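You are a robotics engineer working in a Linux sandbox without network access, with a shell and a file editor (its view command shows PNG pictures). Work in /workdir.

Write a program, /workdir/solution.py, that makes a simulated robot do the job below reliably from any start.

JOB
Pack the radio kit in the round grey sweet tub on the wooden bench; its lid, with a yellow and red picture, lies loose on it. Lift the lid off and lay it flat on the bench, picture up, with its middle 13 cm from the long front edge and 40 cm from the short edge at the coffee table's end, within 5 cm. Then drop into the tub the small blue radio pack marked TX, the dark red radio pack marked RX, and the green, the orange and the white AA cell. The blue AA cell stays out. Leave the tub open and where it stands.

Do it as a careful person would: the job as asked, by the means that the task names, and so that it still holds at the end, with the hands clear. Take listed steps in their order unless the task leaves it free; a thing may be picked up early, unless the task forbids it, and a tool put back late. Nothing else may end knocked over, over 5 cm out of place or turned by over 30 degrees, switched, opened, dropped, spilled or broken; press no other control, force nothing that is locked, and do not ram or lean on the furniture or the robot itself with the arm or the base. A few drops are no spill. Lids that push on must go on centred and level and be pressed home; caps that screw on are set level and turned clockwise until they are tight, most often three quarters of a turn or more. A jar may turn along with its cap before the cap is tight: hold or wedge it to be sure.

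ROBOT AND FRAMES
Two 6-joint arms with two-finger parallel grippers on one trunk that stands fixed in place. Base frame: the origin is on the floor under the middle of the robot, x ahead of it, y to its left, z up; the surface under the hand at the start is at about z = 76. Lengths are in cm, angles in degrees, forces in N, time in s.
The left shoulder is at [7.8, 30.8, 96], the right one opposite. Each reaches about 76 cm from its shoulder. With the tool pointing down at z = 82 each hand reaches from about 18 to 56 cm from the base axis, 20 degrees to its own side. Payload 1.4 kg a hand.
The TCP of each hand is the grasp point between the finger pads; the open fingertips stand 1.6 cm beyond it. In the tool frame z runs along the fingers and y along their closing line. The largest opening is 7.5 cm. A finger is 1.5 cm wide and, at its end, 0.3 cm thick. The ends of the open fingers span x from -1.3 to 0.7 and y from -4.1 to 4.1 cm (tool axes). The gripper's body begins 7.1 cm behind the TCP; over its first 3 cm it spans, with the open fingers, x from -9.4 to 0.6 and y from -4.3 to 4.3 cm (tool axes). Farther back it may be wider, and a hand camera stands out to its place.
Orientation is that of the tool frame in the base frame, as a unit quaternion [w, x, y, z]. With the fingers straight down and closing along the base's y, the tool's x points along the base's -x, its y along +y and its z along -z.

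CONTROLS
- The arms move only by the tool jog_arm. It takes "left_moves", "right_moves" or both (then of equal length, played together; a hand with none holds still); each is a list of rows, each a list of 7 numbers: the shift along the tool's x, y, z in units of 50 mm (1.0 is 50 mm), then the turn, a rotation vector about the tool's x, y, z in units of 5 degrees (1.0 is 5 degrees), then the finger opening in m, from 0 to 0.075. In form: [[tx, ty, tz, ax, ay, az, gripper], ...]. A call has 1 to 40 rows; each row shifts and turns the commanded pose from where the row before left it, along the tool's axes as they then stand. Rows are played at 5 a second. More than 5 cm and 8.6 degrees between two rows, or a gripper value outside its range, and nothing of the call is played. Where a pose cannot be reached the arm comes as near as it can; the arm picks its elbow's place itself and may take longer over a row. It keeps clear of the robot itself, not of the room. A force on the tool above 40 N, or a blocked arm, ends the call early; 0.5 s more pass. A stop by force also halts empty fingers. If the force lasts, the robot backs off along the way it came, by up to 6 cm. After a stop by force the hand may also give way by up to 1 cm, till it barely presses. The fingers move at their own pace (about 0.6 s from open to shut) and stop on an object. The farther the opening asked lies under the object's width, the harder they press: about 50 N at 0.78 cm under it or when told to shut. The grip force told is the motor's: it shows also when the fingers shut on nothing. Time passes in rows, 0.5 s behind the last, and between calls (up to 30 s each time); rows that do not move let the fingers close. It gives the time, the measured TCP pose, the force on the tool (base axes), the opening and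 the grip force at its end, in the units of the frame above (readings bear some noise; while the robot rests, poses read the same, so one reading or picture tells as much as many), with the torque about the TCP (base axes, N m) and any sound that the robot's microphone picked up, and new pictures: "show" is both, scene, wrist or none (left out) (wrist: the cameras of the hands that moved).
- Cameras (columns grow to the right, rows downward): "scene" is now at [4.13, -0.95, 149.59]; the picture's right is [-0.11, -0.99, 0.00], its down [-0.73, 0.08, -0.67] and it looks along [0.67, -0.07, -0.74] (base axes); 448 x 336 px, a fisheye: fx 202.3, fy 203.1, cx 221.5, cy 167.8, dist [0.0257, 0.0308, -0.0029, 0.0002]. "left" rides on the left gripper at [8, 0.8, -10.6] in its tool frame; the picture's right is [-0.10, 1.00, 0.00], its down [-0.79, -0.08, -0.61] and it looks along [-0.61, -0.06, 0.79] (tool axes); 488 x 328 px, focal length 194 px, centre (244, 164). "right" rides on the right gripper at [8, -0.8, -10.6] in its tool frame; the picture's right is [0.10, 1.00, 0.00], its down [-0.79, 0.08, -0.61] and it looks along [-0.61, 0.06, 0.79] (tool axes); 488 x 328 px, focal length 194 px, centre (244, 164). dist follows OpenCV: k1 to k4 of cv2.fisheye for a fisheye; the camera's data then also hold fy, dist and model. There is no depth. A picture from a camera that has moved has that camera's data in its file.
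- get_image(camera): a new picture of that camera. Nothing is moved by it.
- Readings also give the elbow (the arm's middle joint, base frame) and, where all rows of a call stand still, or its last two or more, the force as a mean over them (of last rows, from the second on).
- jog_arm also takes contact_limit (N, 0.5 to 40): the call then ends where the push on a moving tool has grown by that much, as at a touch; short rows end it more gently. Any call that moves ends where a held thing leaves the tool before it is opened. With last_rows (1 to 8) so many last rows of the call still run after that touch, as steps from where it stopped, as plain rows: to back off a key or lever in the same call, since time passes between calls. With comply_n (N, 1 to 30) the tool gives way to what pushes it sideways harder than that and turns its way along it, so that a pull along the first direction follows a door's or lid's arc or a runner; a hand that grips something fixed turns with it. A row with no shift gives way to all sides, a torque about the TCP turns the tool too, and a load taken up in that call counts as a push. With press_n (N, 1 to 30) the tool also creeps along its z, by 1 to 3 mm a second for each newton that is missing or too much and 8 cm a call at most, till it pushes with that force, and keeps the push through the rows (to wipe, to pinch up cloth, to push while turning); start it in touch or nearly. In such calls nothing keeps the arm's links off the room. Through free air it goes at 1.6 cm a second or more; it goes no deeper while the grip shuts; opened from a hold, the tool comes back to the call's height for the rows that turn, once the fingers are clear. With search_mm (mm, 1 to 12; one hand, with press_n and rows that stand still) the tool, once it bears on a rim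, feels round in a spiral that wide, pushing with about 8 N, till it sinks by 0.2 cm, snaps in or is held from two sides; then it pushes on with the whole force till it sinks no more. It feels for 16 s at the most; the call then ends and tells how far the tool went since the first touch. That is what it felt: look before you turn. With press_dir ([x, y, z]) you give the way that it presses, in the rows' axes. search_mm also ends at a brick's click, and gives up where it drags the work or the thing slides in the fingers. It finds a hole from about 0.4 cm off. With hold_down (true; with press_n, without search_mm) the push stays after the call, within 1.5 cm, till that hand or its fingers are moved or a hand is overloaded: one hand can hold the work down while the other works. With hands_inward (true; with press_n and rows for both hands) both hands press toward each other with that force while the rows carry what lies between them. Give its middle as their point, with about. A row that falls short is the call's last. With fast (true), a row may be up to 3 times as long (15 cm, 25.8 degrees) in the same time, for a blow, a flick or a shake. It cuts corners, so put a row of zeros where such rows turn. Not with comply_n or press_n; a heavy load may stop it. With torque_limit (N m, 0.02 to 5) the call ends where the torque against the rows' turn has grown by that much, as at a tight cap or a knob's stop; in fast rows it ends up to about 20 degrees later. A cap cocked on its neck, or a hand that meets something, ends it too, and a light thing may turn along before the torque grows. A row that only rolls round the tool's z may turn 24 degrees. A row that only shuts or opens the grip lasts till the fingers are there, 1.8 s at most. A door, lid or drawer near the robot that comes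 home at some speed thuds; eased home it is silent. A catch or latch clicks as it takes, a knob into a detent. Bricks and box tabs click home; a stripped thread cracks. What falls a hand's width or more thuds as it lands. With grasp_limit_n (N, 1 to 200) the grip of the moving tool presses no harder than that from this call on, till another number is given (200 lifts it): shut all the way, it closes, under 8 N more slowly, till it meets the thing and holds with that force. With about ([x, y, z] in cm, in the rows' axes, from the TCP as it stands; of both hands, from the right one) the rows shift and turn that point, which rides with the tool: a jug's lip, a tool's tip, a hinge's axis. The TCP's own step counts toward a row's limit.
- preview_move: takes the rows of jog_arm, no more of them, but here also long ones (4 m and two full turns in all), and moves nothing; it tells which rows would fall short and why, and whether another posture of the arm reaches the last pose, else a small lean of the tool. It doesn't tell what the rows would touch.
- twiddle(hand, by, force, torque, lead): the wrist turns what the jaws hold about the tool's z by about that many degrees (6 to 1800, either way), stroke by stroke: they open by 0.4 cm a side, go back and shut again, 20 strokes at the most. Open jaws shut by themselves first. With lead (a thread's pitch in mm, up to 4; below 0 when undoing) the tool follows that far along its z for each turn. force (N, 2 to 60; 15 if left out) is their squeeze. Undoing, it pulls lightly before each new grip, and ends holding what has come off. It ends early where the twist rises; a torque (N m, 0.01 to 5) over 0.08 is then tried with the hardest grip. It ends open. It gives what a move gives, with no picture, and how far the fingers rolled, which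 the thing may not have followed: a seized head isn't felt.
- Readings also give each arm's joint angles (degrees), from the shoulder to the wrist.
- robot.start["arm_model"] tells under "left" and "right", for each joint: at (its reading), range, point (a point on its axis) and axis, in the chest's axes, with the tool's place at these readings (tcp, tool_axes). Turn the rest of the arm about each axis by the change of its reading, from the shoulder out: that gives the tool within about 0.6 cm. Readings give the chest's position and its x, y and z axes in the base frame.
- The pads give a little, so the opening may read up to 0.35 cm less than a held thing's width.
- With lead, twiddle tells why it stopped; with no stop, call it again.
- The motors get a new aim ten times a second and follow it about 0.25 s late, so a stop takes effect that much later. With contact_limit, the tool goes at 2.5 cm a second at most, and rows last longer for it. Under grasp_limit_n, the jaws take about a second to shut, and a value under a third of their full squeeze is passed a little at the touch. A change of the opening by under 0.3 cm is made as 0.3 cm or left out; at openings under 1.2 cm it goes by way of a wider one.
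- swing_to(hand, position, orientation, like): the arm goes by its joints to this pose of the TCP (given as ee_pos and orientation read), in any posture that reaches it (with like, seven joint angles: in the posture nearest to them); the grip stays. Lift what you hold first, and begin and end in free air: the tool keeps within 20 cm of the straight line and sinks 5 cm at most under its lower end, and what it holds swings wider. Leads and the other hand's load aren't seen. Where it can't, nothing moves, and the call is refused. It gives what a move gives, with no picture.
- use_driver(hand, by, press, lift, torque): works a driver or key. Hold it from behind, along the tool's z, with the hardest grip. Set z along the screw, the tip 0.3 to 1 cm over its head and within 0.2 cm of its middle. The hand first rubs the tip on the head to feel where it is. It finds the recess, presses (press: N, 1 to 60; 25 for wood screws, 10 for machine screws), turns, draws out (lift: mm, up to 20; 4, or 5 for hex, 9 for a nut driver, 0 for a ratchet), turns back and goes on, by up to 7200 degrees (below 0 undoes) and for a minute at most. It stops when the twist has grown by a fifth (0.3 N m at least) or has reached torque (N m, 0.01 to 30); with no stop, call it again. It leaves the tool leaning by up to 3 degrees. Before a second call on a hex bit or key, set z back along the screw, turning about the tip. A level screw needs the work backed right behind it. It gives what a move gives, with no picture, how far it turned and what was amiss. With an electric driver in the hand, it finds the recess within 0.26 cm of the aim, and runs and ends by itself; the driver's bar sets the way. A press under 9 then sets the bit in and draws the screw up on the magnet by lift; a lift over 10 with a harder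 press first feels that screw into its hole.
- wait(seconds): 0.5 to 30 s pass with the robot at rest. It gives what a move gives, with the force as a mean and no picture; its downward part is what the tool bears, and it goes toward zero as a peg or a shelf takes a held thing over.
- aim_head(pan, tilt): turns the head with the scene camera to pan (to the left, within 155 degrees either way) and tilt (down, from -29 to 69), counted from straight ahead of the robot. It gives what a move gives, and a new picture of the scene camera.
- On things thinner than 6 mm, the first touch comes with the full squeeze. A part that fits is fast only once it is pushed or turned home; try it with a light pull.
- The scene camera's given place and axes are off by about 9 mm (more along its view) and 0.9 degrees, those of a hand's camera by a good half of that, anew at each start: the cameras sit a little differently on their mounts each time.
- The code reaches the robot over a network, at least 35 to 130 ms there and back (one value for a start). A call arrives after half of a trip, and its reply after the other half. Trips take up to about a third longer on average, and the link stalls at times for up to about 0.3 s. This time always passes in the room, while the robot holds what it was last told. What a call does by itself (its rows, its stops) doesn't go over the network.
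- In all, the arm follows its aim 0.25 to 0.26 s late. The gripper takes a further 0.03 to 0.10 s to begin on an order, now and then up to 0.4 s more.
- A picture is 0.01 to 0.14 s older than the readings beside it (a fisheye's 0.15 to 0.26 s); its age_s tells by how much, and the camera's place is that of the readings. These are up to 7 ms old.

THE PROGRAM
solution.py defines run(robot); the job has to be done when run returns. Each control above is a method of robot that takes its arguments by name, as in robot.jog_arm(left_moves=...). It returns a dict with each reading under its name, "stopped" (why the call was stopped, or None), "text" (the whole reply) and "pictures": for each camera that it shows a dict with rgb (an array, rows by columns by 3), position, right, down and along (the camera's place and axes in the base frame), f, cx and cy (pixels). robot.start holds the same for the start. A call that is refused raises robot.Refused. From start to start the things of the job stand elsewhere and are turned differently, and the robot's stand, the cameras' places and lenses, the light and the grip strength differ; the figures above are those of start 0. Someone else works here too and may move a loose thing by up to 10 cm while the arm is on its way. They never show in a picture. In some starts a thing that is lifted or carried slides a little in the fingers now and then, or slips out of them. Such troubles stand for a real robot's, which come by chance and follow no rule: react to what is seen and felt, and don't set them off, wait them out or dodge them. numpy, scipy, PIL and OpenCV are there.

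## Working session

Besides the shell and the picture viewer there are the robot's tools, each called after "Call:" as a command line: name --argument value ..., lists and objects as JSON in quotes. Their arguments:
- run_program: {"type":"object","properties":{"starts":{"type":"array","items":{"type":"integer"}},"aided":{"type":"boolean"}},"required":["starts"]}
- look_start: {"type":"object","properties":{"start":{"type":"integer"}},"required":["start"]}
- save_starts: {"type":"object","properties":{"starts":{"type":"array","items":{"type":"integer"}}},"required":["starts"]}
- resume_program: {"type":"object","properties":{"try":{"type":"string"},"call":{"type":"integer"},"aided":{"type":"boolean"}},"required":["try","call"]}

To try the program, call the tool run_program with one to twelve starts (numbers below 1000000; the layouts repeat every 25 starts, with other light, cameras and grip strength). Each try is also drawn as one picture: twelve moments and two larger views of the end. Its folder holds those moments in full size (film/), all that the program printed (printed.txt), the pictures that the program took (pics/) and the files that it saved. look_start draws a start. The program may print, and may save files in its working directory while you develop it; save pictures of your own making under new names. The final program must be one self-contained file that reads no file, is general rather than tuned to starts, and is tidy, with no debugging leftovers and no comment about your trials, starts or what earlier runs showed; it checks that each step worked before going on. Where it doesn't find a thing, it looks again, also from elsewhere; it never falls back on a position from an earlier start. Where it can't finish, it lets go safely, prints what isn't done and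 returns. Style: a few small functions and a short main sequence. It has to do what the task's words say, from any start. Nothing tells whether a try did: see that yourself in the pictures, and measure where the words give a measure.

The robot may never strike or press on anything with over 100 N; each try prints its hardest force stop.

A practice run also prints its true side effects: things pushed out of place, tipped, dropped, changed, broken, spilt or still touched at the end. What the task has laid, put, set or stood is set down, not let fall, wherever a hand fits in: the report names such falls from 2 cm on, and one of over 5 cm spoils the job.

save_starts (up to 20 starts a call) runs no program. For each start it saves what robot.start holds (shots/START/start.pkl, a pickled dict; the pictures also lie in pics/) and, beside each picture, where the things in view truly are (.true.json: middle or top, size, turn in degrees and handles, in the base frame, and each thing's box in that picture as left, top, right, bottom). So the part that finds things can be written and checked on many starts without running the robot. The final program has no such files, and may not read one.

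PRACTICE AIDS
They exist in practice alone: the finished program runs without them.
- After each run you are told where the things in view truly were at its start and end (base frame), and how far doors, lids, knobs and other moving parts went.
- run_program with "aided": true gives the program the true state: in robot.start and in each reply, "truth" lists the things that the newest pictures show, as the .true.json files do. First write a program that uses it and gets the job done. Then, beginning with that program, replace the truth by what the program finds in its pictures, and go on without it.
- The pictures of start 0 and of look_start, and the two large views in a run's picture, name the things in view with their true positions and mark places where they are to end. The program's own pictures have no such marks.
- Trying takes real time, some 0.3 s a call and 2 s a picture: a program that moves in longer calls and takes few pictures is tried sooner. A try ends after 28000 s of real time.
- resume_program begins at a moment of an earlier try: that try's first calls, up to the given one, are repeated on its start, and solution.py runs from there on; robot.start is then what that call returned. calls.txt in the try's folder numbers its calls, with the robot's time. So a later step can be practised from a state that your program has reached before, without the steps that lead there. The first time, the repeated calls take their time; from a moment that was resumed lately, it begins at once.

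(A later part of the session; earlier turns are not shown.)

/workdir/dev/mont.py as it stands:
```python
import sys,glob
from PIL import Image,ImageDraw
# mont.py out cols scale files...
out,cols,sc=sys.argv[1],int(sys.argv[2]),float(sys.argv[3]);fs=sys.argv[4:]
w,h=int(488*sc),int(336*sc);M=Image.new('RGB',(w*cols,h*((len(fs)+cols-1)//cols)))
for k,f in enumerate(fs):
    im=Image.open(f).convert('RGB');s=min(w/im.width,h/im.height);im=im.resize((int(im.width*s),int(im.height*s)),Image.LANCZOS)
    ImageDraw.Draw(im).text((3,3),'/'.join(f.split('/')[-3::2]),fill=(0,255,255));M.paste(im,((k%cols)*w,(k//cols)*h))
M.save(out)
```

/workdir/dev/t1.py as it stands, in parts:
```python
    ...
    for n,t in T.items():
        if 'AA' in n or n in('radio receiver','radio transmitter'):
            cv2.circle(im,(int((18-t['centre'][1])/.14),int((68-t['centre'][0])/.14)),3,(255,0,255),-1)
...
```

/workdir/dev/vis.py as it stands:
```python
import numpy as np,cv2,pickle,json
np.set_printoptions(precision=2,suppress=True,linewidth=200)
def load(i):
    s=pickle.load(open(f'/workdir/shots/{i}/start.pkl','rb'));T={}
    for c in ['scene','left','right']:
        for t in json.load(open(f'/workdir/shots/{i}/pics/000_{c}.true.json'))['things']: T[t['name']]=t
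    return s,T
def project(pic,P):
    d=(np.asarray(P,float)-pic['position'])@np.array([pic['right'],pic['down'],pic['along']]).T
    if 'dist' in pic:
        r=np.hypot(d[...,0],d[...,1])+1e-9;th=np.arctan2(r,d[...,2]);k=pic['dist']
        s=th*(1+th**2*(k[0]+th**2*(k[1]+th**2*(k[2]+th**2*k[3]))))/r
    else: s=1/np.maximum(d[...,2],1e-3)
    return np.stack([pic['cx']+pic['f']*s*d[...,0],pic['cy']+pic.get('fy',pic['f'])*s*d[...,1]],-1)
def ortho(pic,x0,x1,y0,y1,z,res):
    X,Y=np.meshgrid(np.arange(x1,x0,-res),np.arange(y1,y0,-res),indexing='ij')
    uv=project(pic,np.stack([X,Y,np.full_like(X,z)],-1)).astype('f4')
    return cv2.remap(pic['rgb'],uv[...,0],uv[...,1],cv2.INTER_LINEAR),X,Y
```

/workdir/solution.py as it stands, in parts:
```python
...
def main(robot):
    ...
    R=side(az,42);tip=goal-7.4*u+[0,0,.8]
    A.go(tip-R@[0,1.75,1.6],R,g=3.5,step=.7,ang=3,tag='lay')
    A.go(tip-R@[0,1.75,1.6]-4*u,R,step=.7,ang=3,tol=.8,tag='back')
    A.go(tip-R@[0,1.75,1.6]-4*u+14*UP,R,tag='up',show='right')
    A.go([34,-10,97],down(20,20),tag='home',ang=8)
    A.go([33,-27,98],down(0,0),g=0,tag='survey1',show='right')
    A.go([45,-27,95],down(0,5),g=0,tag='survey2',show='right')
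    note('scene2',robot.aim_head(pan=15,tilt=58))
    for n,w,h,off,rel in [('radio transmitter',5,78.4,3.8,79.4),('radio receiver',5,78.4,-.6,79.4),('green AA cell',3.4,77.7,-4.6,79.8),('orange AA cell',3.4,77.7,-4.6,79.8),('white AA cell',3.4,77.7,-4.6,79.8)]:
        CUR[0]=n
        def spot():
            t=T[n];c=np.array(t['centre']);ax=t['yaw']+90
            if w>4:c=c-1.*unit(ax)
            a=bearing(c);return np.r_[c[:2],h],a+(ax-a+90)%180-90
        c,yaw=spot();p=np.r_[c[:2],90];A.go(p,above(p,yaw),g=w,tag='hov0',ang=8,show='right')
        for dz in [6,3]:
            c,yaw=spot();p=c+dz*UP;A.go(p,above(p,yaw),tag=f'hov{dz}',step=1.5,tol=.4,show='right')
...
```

View /tmp/m1.png

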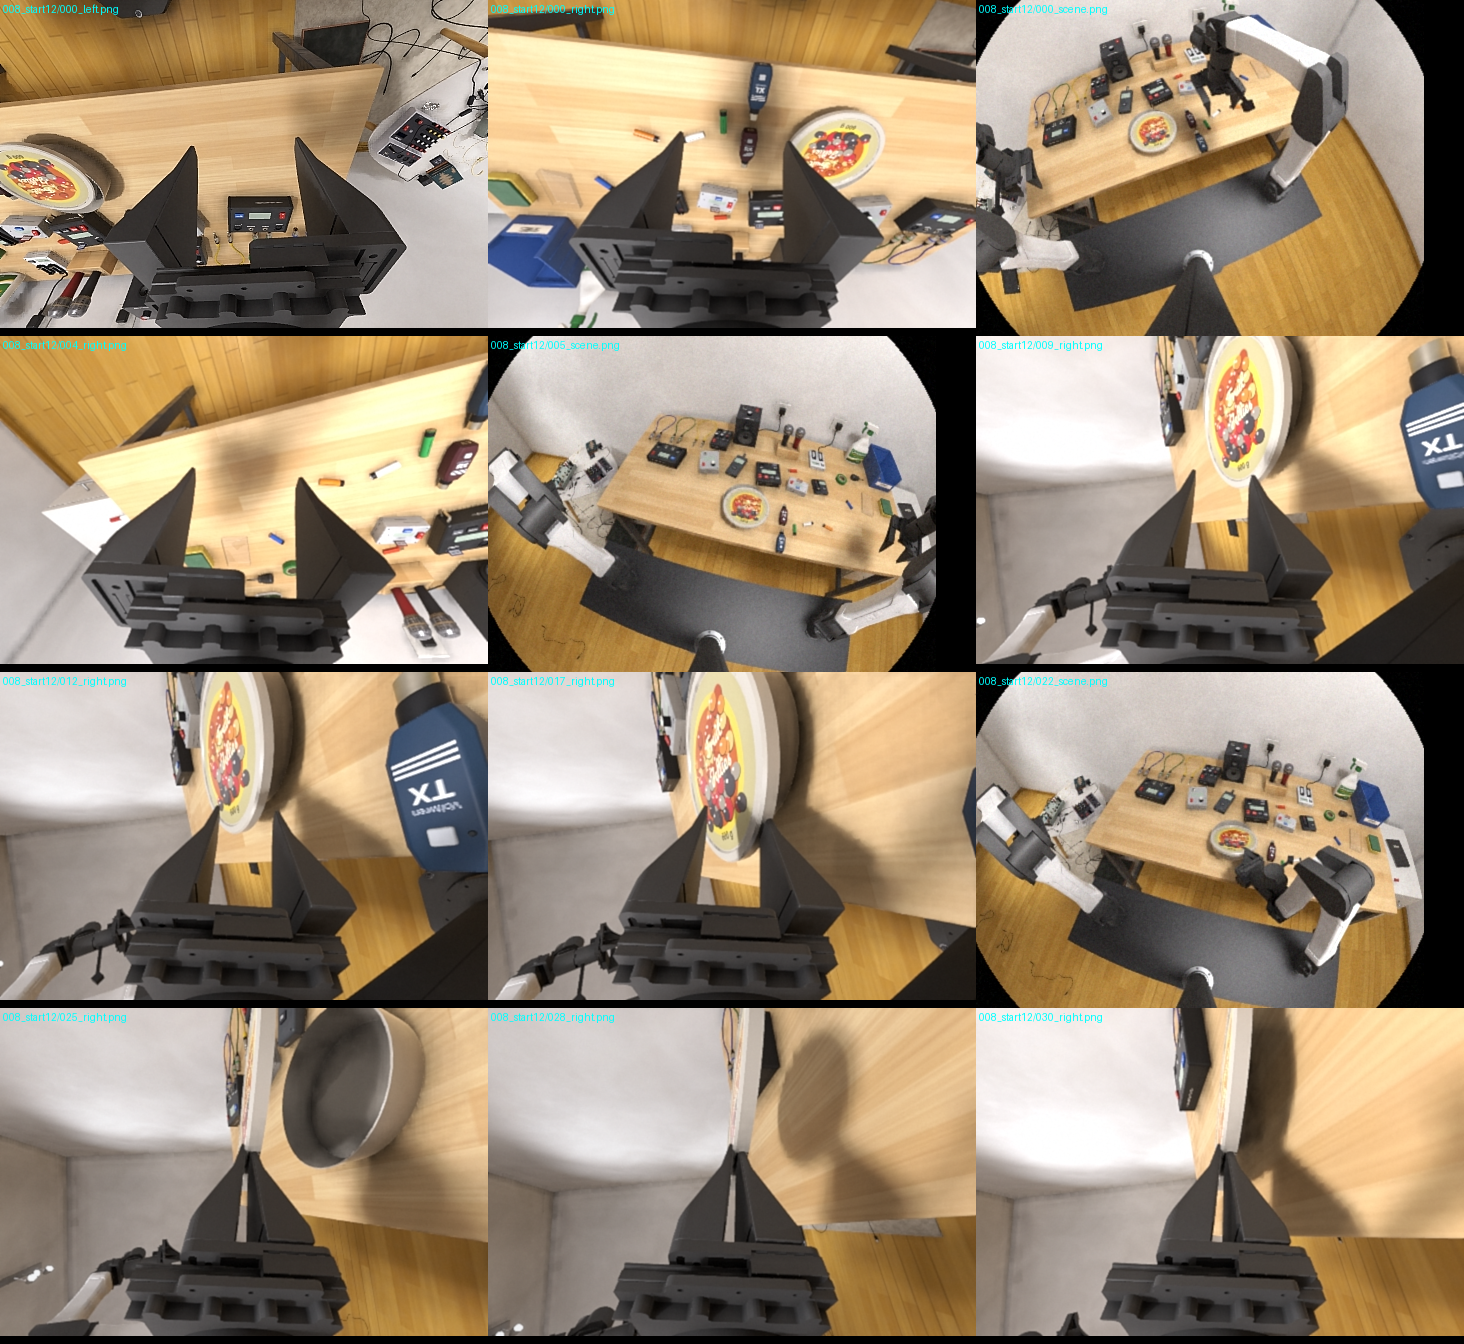

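```bash
cd /workdir && python dev/mont.py /tmp/m1.png 4 0.8 $(ls runs/008_start12/pics/*.png | sed -n '13,24p;33,40p;49,57p' | head -28)
```

```text
(no output)
```

View /tmp/m1.png

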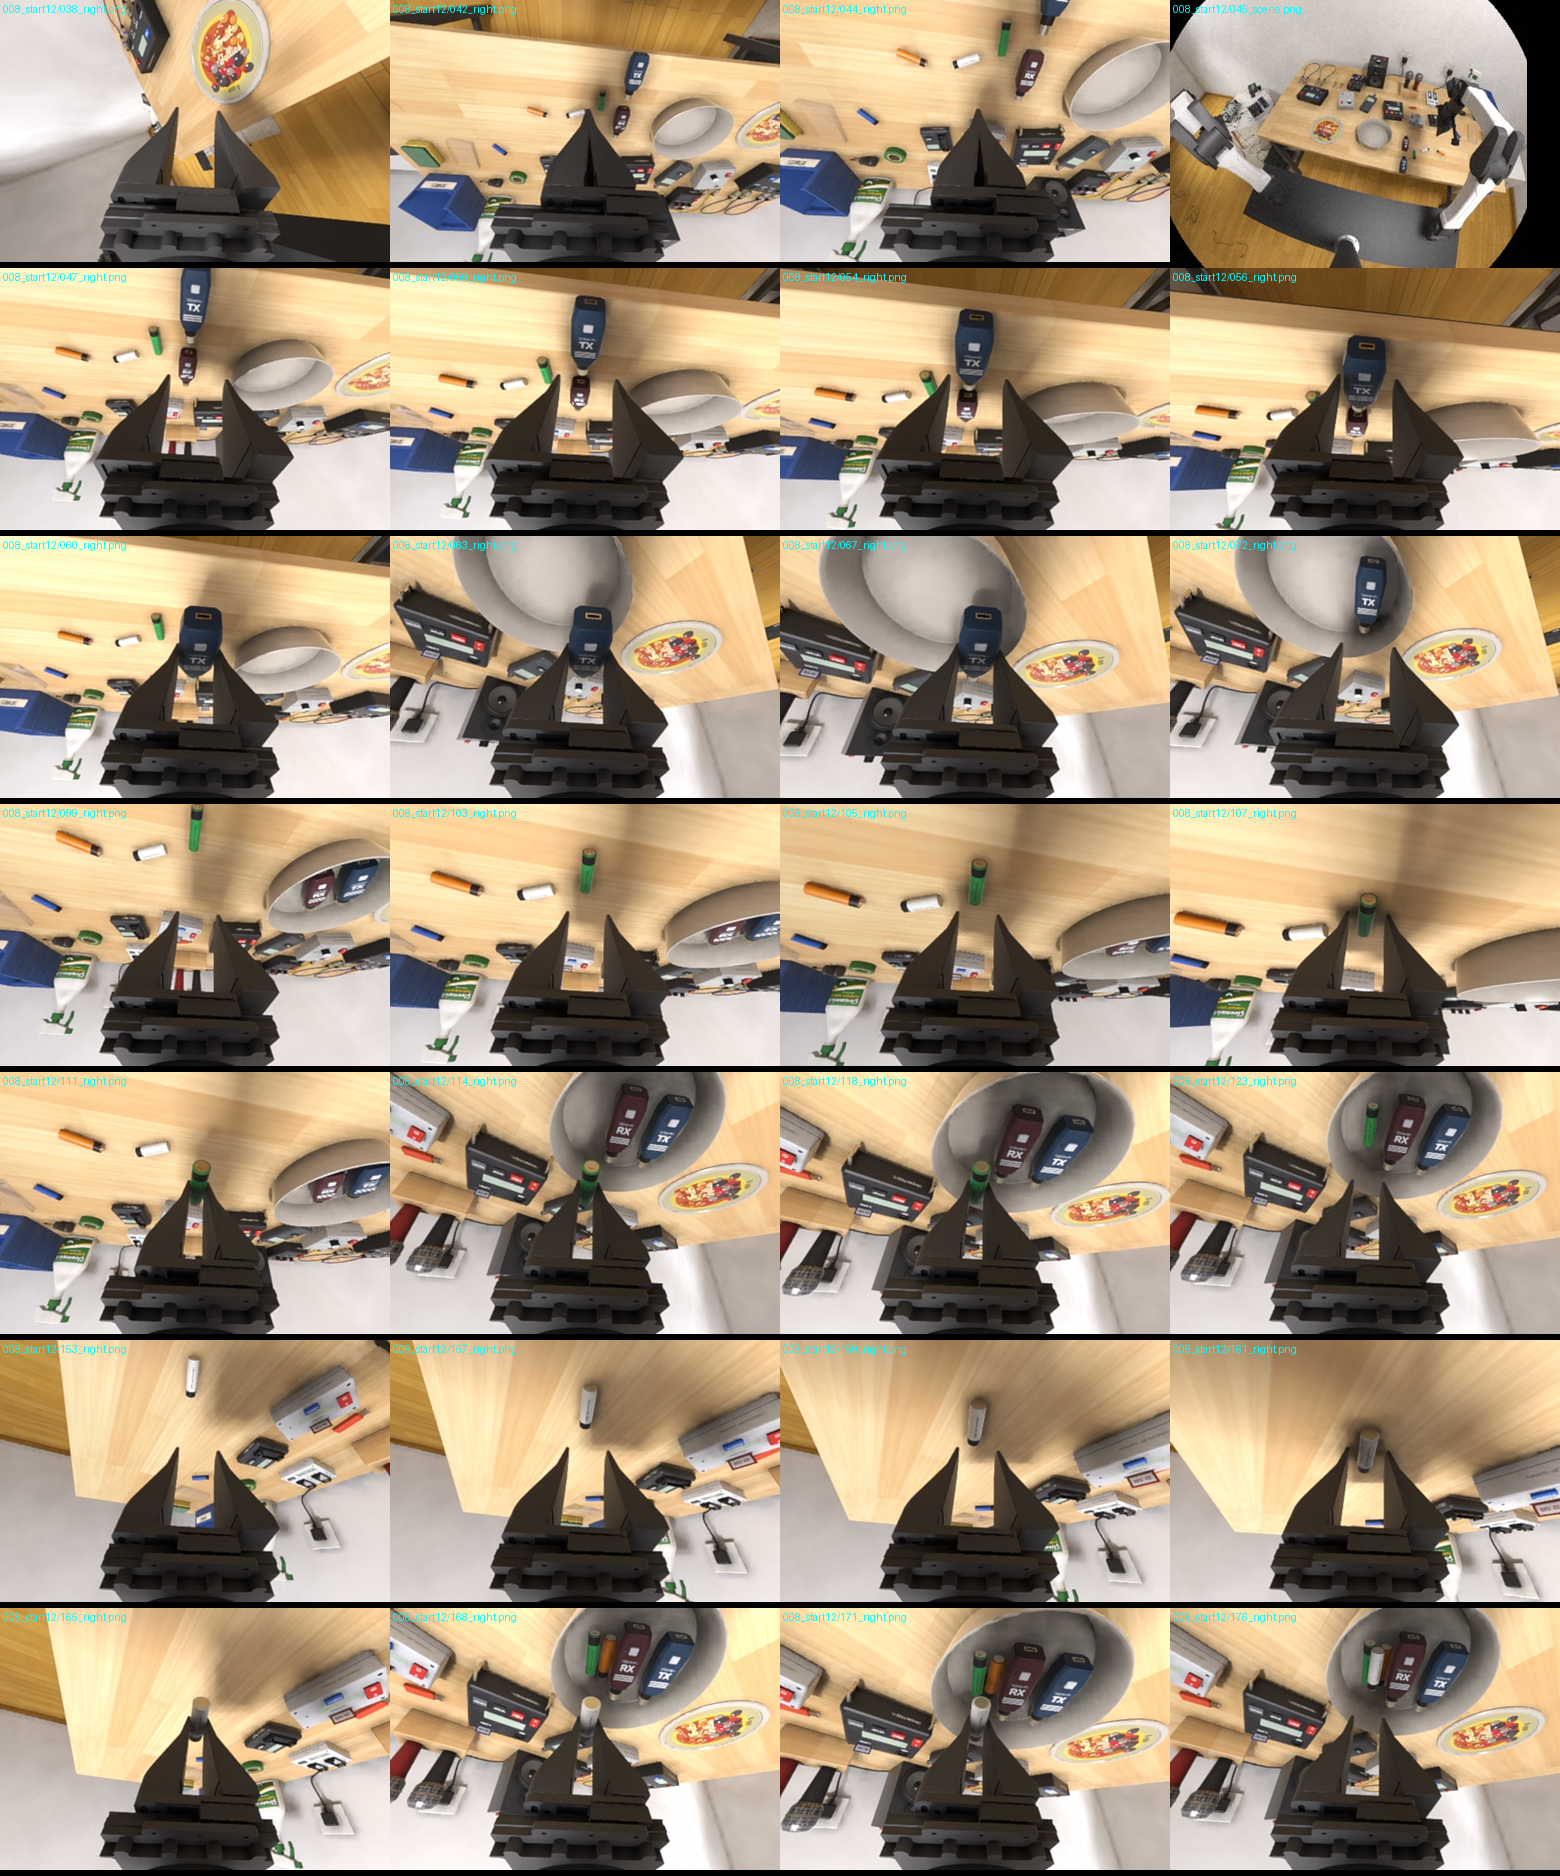

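```bash
cd /workdir/dev && cat > t5.py <<'E'
from vis import *
for i in range(20):
    s,T=load(i);o=[]
    for c in ['scene','right']:
        pic=s['pictures'][c]
        im,X,Y=ortho(pic,33,52,-45,40,76,.3)
        im=cv2.GaussianBlur(im.astype('f4'),(0,0),1).reshape(-1,3)+4
        u=np.log(im[:,0]/im[:,1]);v=np.log(im[:,1]/im[:,2]);L=im.max(1)
        m=(L>120)&(u>-.05)&(u<.45)&(v>.1)&(v<.7)
        n=m&(L<250)
        o.append(f"{c} rgb {np.median(im[m],0)-4} clip {1-n.sum()/m.sum():.2f} u {np.percentile(u[m],[5,50,95])} v {np.percentile(v[m],[5,50,95])}")
    print(i,' | '.join(o))
E
python t5.py; cd ..; python dev/mont.py /tmp/m1.png 5 0.65 $(for i in $(seq 0 19); do echo shots/$i/pics/000_right.png; done); ls runs/008_start12/pics | head -8; ls runs/008_start12
```

```text
0 scene rgb [195.89 156.98 109.48] clip 0.00 u [0.11 0.23 0.28] v [0.18 0.35 0.41] | right rgb [193.24 161.96 115.61] clip 0.00 u [0.08 0.19 0.25] v [0.16 0.32 0.43]
1 scene rgb [150.   132.77  99.3 ] clip 0.00 u [0.02 0.12 0.18] v [0.19 0.28 0.38] | right rgb [200.45 173.11 131.33] clip 0.00 u [0.04 0.15 0.21] v [0.2  0.27 0.38]
2 scene rgb [160.89 136.46  98.93] clip 0.00 u [0.05 0.16 0.2 ] v [0.19 0.31 0.37] | right rgb [202.56 173.86 127.64] clip 0.00 u [0.08 0.15 0.19] v [0.24 0.3  0.35]
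3 scene rgb [169.41 144.45 103.28] clip 0.00 u [0.07 0.16 0.19] v [0.22 0.32 0.38] | right rgb [181.05 147.87 105.96] clip 0.00 u [0.12 0.2  0.23] v [0.26 0.32 0.38]
4 scene rgb [213.98 184.59 129.  ] clip 0.02 u [0.04 0.15 0.19] v [0.21 0.34 0.41] | right rgb [202.98 178.47 133.76] clip 0.00 u [0.05 0.13 0.17] v [0.21 0.27 0.34]
5 scene rgb [249.87 229.12 179.23] clip 0.57 u [-0.    0.08  0.15] v [0.14 0.24 0.33] | right rgb [189.25 167.47 127.35] clip 0.00 u [0.01 0.12 0.18] v [0.18 0.25 0.4 ]
6 scene rgb [197.69 166.91 120.32] clip 0.00 u [0.07 0.17 0.21] v [0.19 0.31 0.38] | right rgb [197.83 166.84 119.3 ] clip 0.00 u [0.07 0.17 0.22] v [0.19 0.32 0.38]
7 scene rgb [201.72 170.89 130.21] clip 0.00 u [0.08 0.17 0.22] v [0.17 0.26 0.34] | right rgb [184.65 159.39 118.62] clip 0.00 u [0.05 0.16 0.22] v [0.19 0.28 0.45]
8 scene rgb [215.52 181.66 135.21] clip 0.06 u [0.09 0.17 0.22] v [0.19 0.28 0.33] | right rgb [214.03 189.   147.3 ] clip 0.00 u [0.04 0.12 0.19] v [0.17 0.24 0.32]
9 scene rgb [202.37 165.71 114.06] clip 0.00 u [0.09 0.2  0.24] v [0.22 0.36 0.43] | right rgb [220.   187.99 131.24] clip 0.10 u [0.05 0.16 0.2 ] v [0.21 0.35 0.4 ]
10 scene rgb [202.27 171.42 120.47] clip 0.00 u [0.05 0.17 0.22] v [0.17 0.34 0.4 ] | right rgb [212.21 181.33 127.35] clip 0.05 u [0.08 0.19 0.25] v [0.15 0.33 0.41]
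11 scene rgb [179.01 150.75 111.47] clip 0.00 u [0.08 0.17 0.2 ] v [0.2  0.29 0.34] | right rgb [184.94 160.07 120.65] clip 0.00 u [0.09 0.15 0.18] v [0.23 0.27 0.33]
12 scene rgb [236.66 197.55 145.4 ] clip 0.23 u [0.06 0.17 0.24] v [0.18 0.3  0.36] | right rgb [254.02 218.87 163.9 ] clip 0.65 u [0.04 0.14 0.23] v [0.2  0.27 0.36]
13 scene rgb [202.1  167.97 118.44] clip 0.00 u [0.07 0.18 0.24] v [0.18 0.33 0.4 ] | right rgb [232.72 180.12 124.95] clip 0.21 u [0.14 0.26 0.3 ] v [0.2  0.35 0.42]
14 scene rgb [214.8  182.11 137.62] clip 0.02 u [0.06 0.15 0.2 ] v [0.17 0.27 0.33] | right rgb [243.65 217.44 168.6 ] clip 0.43 u [0.   0.11 0.15] v [0.18 0.25 0.3 ]
15 scene rgb [192.26 165.24 124.6 ] clip 0.00 u [0.09 0.16 0.24] v [0.18 0.29 0.38] | right rgb [194.19 168.86 125.42] clip 0.00 u [0.08 0.17 0.24] v [0.24 0.3  0.39]
16 scene rgb [210.58 185.14 137.6 ] clip 0.00 u [0.03 0.13 0.2 ] v [0.17 0.29 0.38] | right rgb [219.96 191.98 140.12] clip 0.02 u [0.04 0.14 0.21] v [0.18 0.31 0.41]
17 scene rgb [197.02 163.   117.95] clip 0.00 u [0.08 0.19 0.25] v [0.16 0.31 0.39] | right rgb [214.29 186.87 138.64] clip 0.04 u [0.04 0.15 0.22] v [0.18 0.28 0.43]
18 scene rgb [184.21 148.69 100.56] clip 0.00 u [0.1  0.22 0.27] v [0.19 0.38 0.44] | right rgb [189.21 162.35 118.74] clip 0.00 u [0.04 0.15 0.22] v [0.2  0.29 0.47]
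19 scene rgb [197.91 173.41 128.48] clip 0.00 u [0.03 0.14 0.19] v [0.17 0.29 0.37] | right rgb [235.86 214.48 164.22] clip 0.35 u [0.01 0.11 0.18] v [0.18 0.25 0.41]
000_left.json
000_left.png
000_right.json
000_right.png
000_scene.json
000_scene.png
004_right.json
004_right.png
calls.txt
film
film.png
log.pkl
pics
printed.txt
solution.py
```

View /tmp/m1.png

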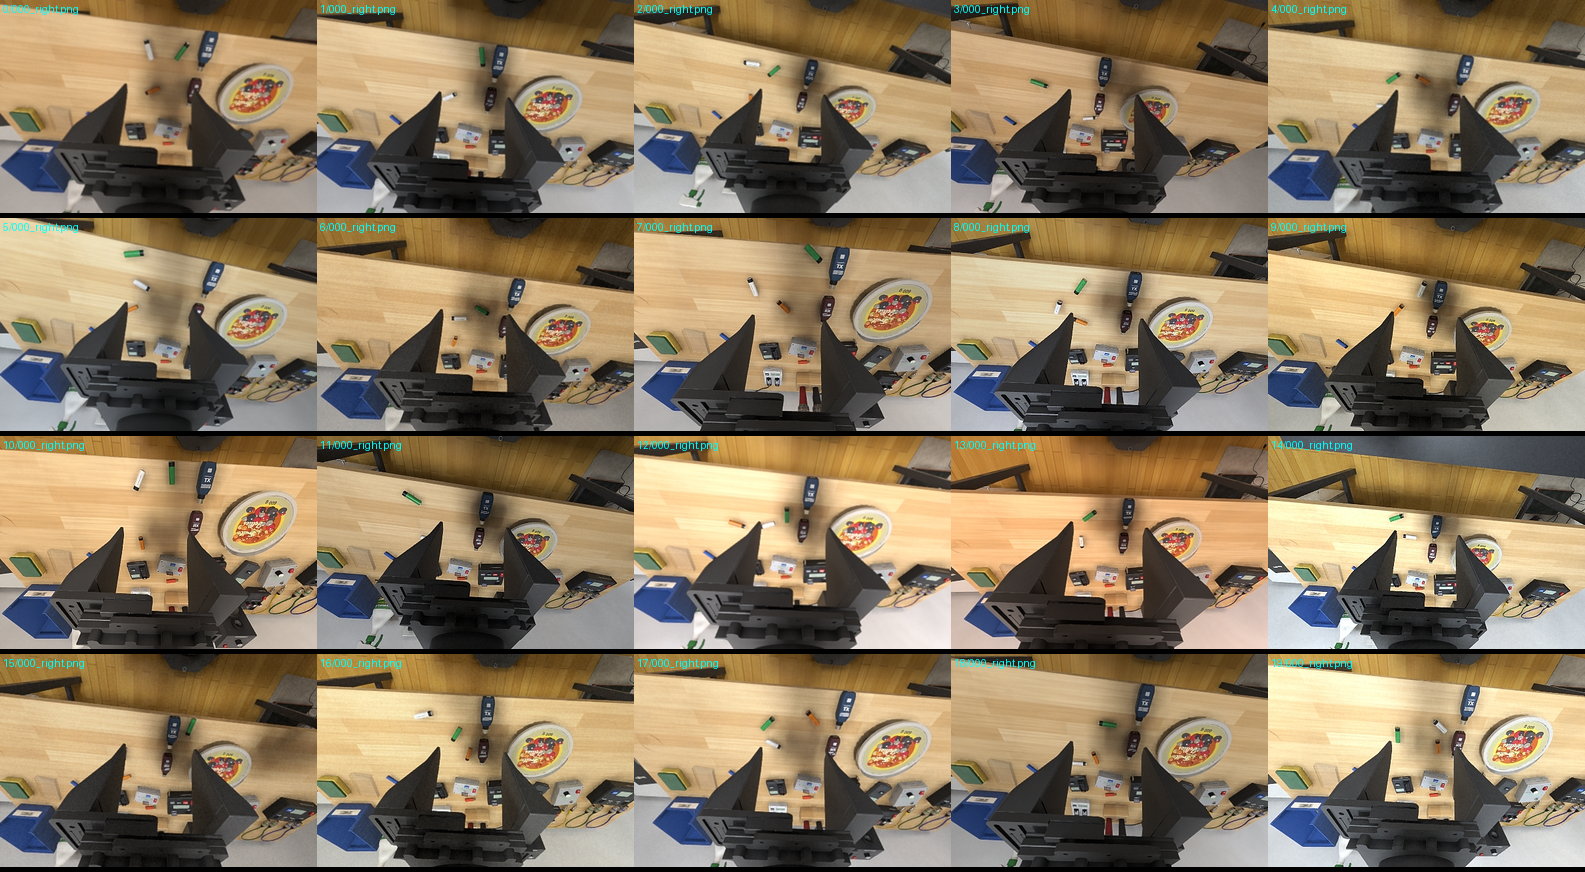

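```bash
cd /workdir/dev && cat > t6.py <<'E'
from vis import *
import glob,sys
def feats(rgb):
    im=cv2.GaussianBlur(rgb.astype('f4'),(0,0),.7)+4
    u=np.log(im[...,0]/im[...,1]);v=np.log(im[...,1]/im[...,2]);L=im.max(2)
    m=(L>100)&(L<252)&(u>.03)&(u<.4)&(v>.18)&(v<.55)
    return u-np.median(u[m])+.17,v-np.median(v[m])+.32,L/np.median(L[m])
def classes(rgb):
    u,v,L=feats(rgb)
    return dict(wood=(u>-.05)&(u<.36)&(v>.19)&(v<.62)&(L>.35),grey=(abs(u)<.16)&(abs(v-.02)<.17)&(L>.35),blue=(u+v<-.35)&(v<0),red=(u>.42)&(v<.25),green=(u<-.3)&(v>.2),orange=(u>.33)&(v>.75),yellow=(u<.25)&(u>-.15)&(v>.62),dark=(L<.35)&(abs(u)<.3)&(abs(v)<.35))
COL=dict(wood=(120,100,70),grey=(255,255,255),blue=(0,80,255),red=(255,0,0),green=(0,255,0),orange=(255,140,0),yellow=(255,255,0),dark=(0,0,0))
def paint(rgb):
    o=np.full(rgb.shape,(130,0,130),'u1')
    for k,m in classes(rgb).items():o[m]=COL[k]
    return o
if __name__=='__main__':
    rows=[]
    for f,idx in [(3,[2,3,11,49]),(5,[2,3,34,46]),(14,[2,3,42,49]),(12,[2,18,43,53])]:
        L=pickle.load(open(f'../runs/008_start{f}/log.pkl','rb'))
        ims=[cv2.resize(list(L[i][1]['pictures'].values())[0]['rgb'],(488,328)) for i in idx]
        rows+=[np.hstack(ims),np.hstack([paint(i) for i in ims])]
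    cv2.imwrite('/tmp/m1.png',cv2.resize(np.vstack(rows),None,fx=.75,fy=.75,interpolation=cv2.INTER_AREA)[...,::-1])
E
python t6.py
```

```text
(no output)
```

View /tmp/m1.png

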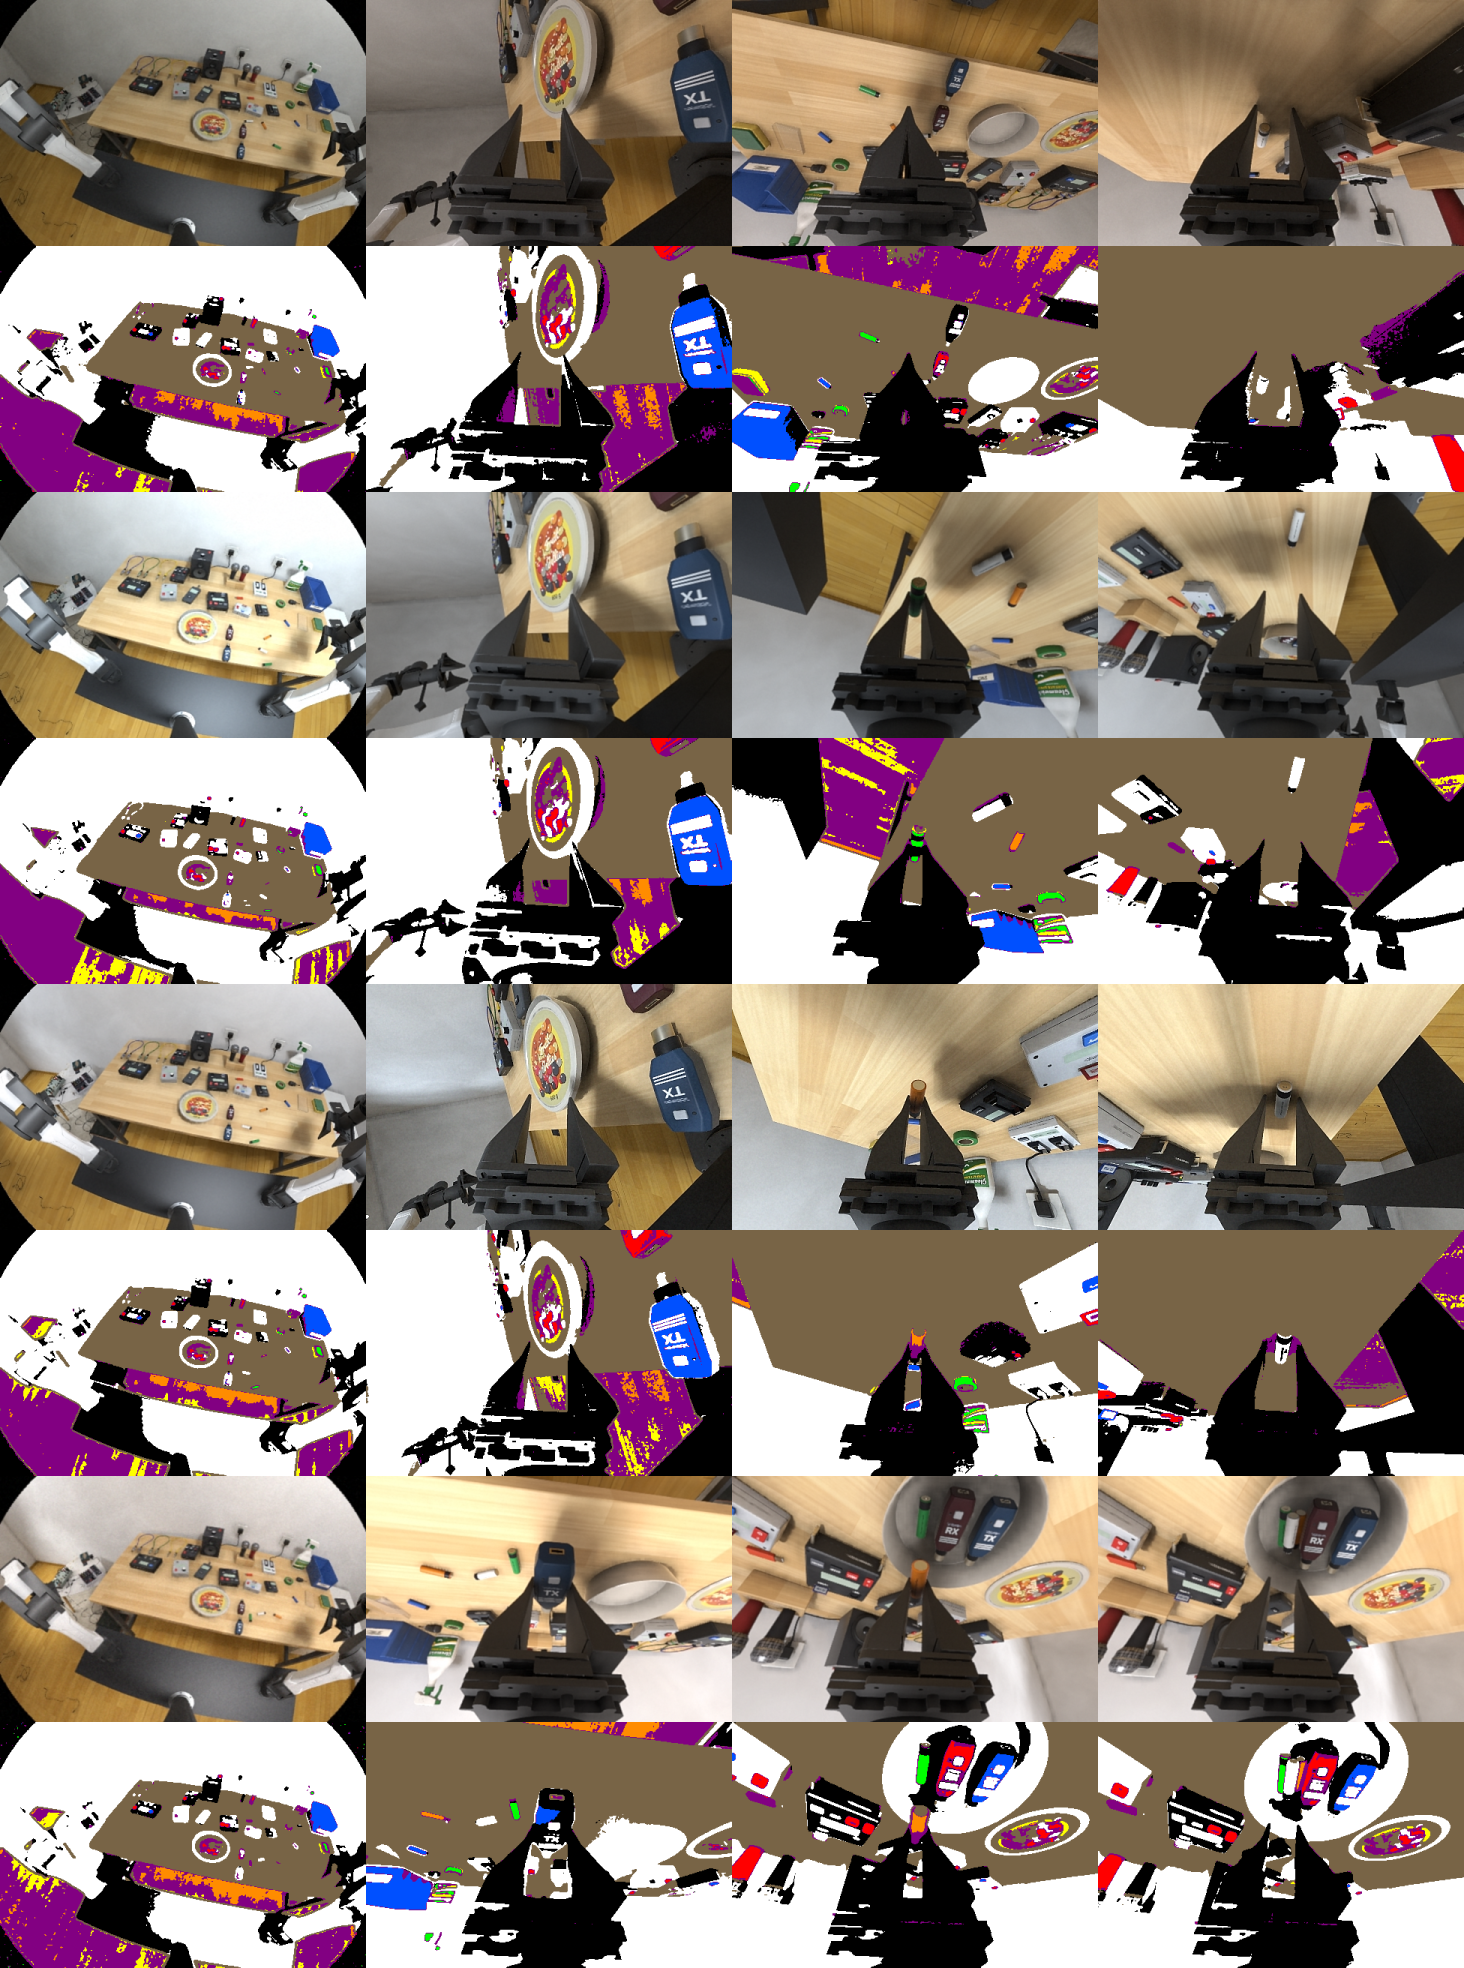

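```bash
cd /workdir/dev && cat > t7.py <<'E'
from t6 import *
N=['radio transmitter','radio receiver','green AA cell','orange AA cell','white AA cell']
import matplotlib; matplotlib.use('Agg'); import matplotlib.pyplot as plt
fig,ax=plt.subplots(2,5,figsize=(16,7))
for f in [3,5,7,12,14]:
    L=pickle.load(open(f'../runs/008_start{f}/log.pkl','rb'));k=-1
    for tag,r,T in L:
        if tag=='hov0':k+=1
        if tag not in('hov0','hov6','hov3'):continue
        pic=r['pictures']['right'];u,v,l=feats(pic['rgb']);t=T[N[k]];c=np.array(t['centre'])
        w=(u>-.05)&(u<.36)&(v>.19)&(v<.62)&(l>.35)
        n,lab,st,cen=cv2.connectedComponentsWithStats(cv2.erode((~w).astype('u1'),np.ones((3,3))))
        p=project(pic,c);d=np.linalg.norm(cen-p,axis=1)+1e3*(st[:,4]>9000)+1e3*(st[:,4]<60);j=d.argmin()
        if d[j]>35:continue
        m=lab==j;s=np.random.rand(m.sum())<150/m.sum()
        ax[0,k].scatter(u[m][s],v[m][s],s=2,c=pic['rgb'][m][s]/255);ax[1,k].scatter(l[m][s],v[m][s],s=2,c=pic['rgb'][m][s]/255)
for a in ax.ravel():a.grid();a.set_facecolor((.8,.9,.9))
plt.tight_layout();plt.savefig('/tmp/m1.png',dpi=80)
E
python t7.py
```

```text
Traceback (most recent call last):
  File "/workdir/dev/t7.py", line 3, in <module>
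    import matplotlib; matplotlib.use('Agg'); import matplotlib.pyplot as plt
    ^^^^^^^^^^^^^^^^^
ModuleNotFoundError: No module named 'matplotlib'
```

View /tmp/m1.png

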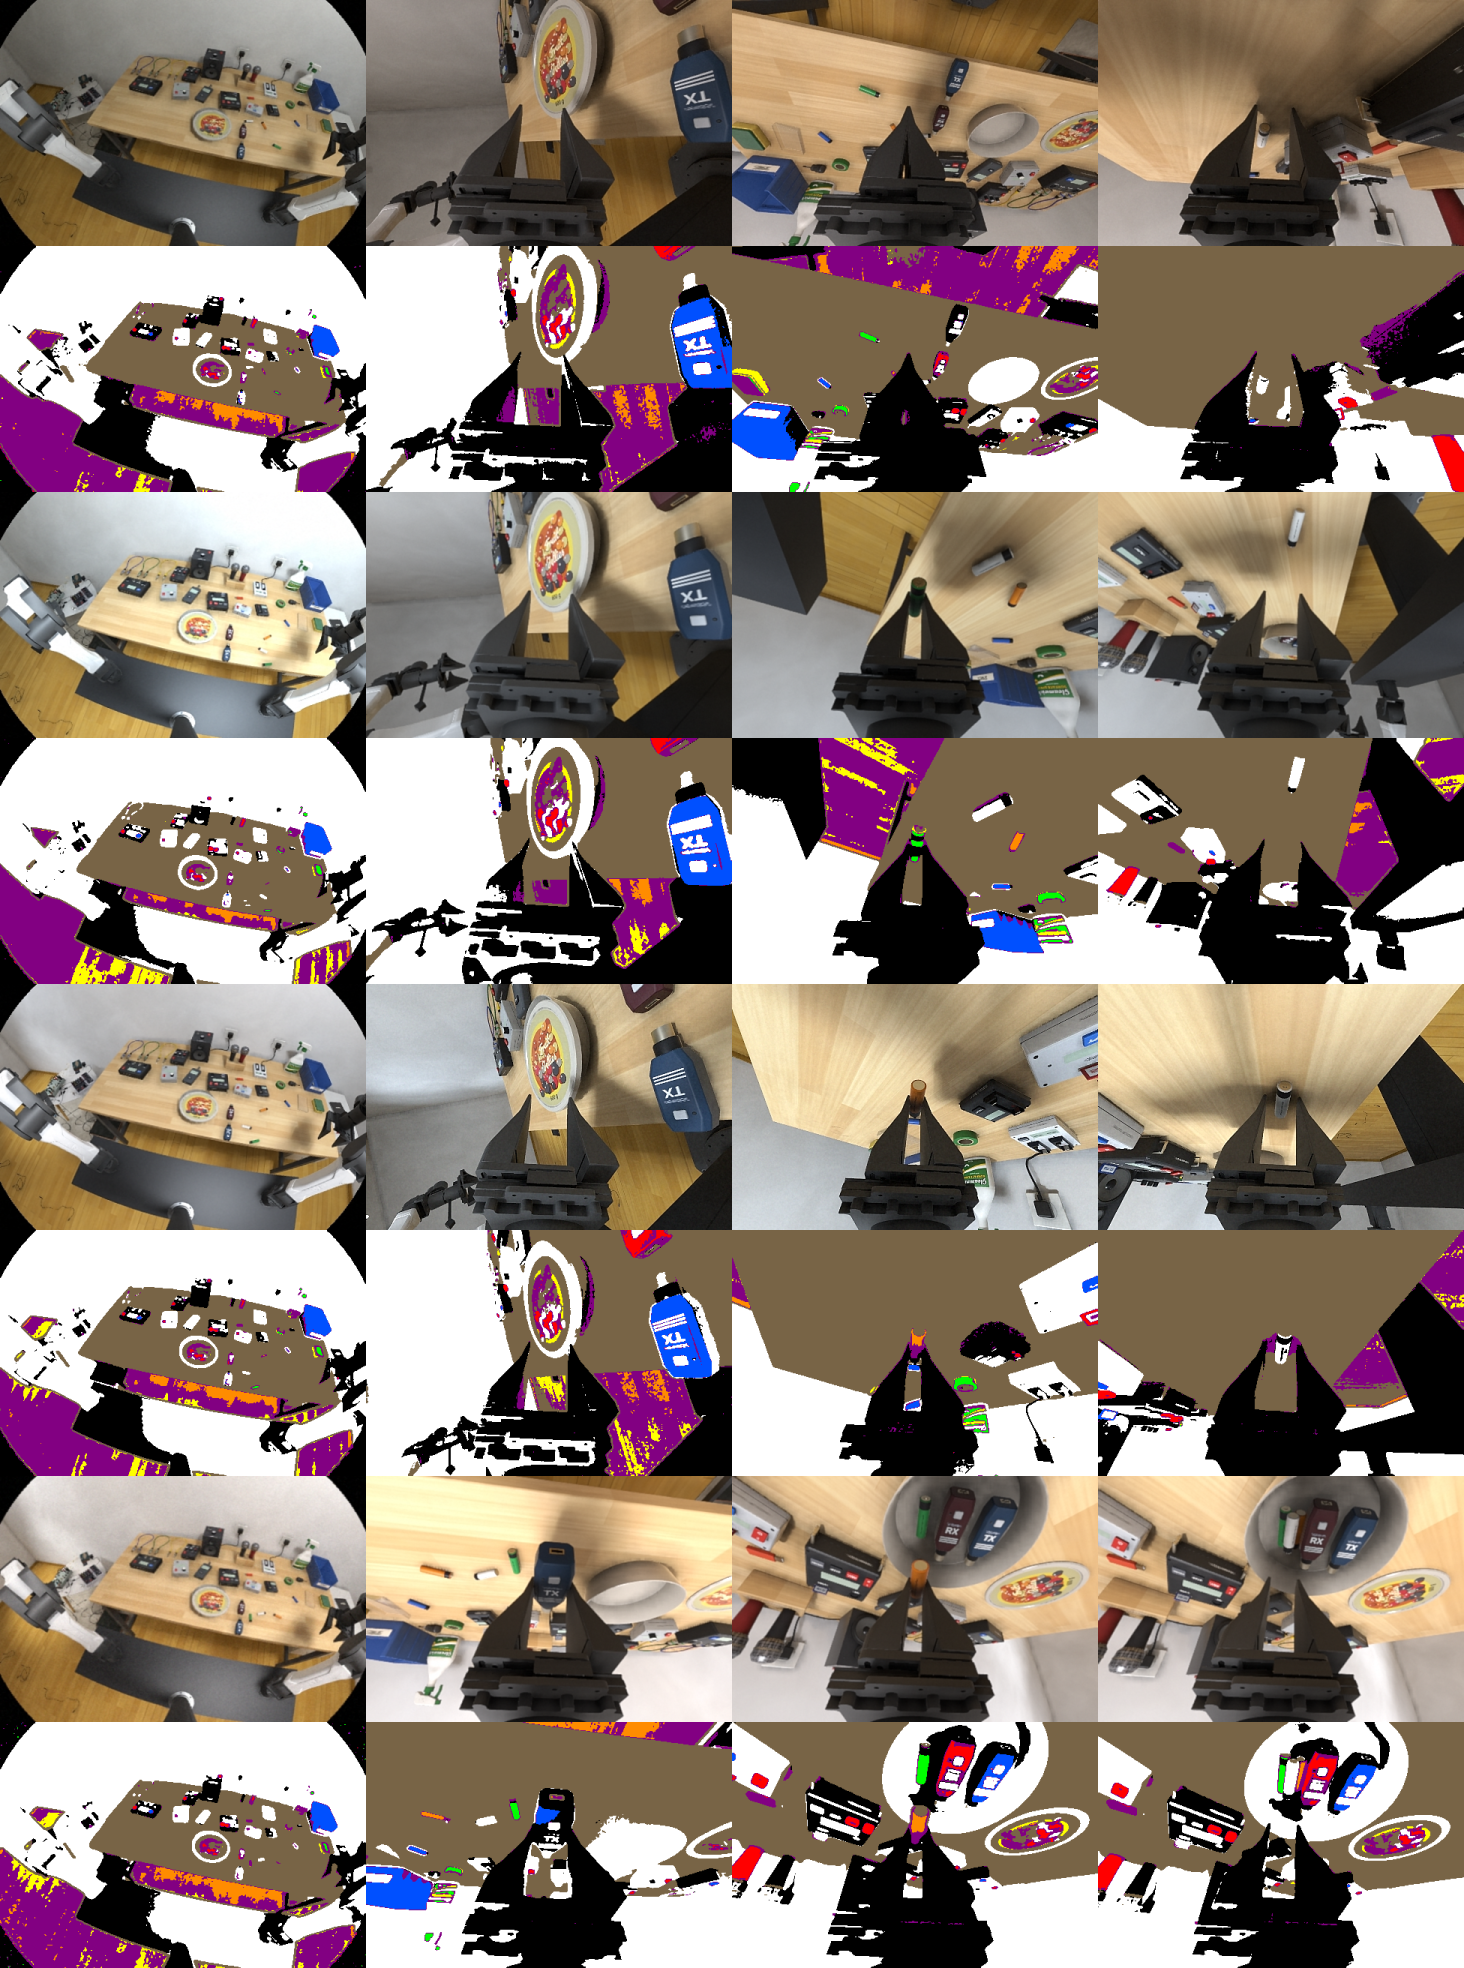

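```bash
cd /workdir/dev && cat > t7.py <<'E'
from t6 import *
N=['radio transmitter','radio receiver','green AA cell','orange AA cell','white AA cell']
rows=[]
for f in [3,5,7,12,14]:
    L=pickle.load(open(f'../runs/008_start{f}/log.pkl','rb'));k=-1;a=[];b=[]
    for tag,r,T in L:
        if tag=='hov0':k+=1
        if tag not in('hov6','hov3','touch'):continue
        pic=r['pictures']['right'];t=T[N[k]];c=np.array(t['centre'])
        im,X,Y=ortho(pic,c[0]-7,c[0]+6.99,c[1]-5,c[1]+4.99,c[2],.1);pm=ortho({**pic,'rgb':paint(pic['rgb'])},c[0]-7,c[0]+6.99,c[1]-5,c[1]+4.99,c[2],.1)[0]
        a.append(im);b.append(pm)
    rows+=[np.hstack(a),np.hstack(b)]
cv2.imwrite('/tmp/m2.png',np.vstack(rows)[...,::-1])
E
sed -i 's/blue=(u+v<-.35)&(v<0),red=(u>.42)&(v<.25),green=(u<-.3)&(v>.2),orange=(u>.33)&(v>.75),/dark=(L<.35)\&(abs(u)<.3)\&(abs(v)<.35),blue=(u+v<-.2)\&(v<0),red=(u>.3)\&(v<.2),green=(u<-.15)\&(v>.15),orange=(u>.3)\&(v>.6),/; s/,dark=(L<.35)&(abs(u)<.3)&(abs(v)<.35))$/)/' t6.py && python t7.py && echo ok
```

```text
ok
```

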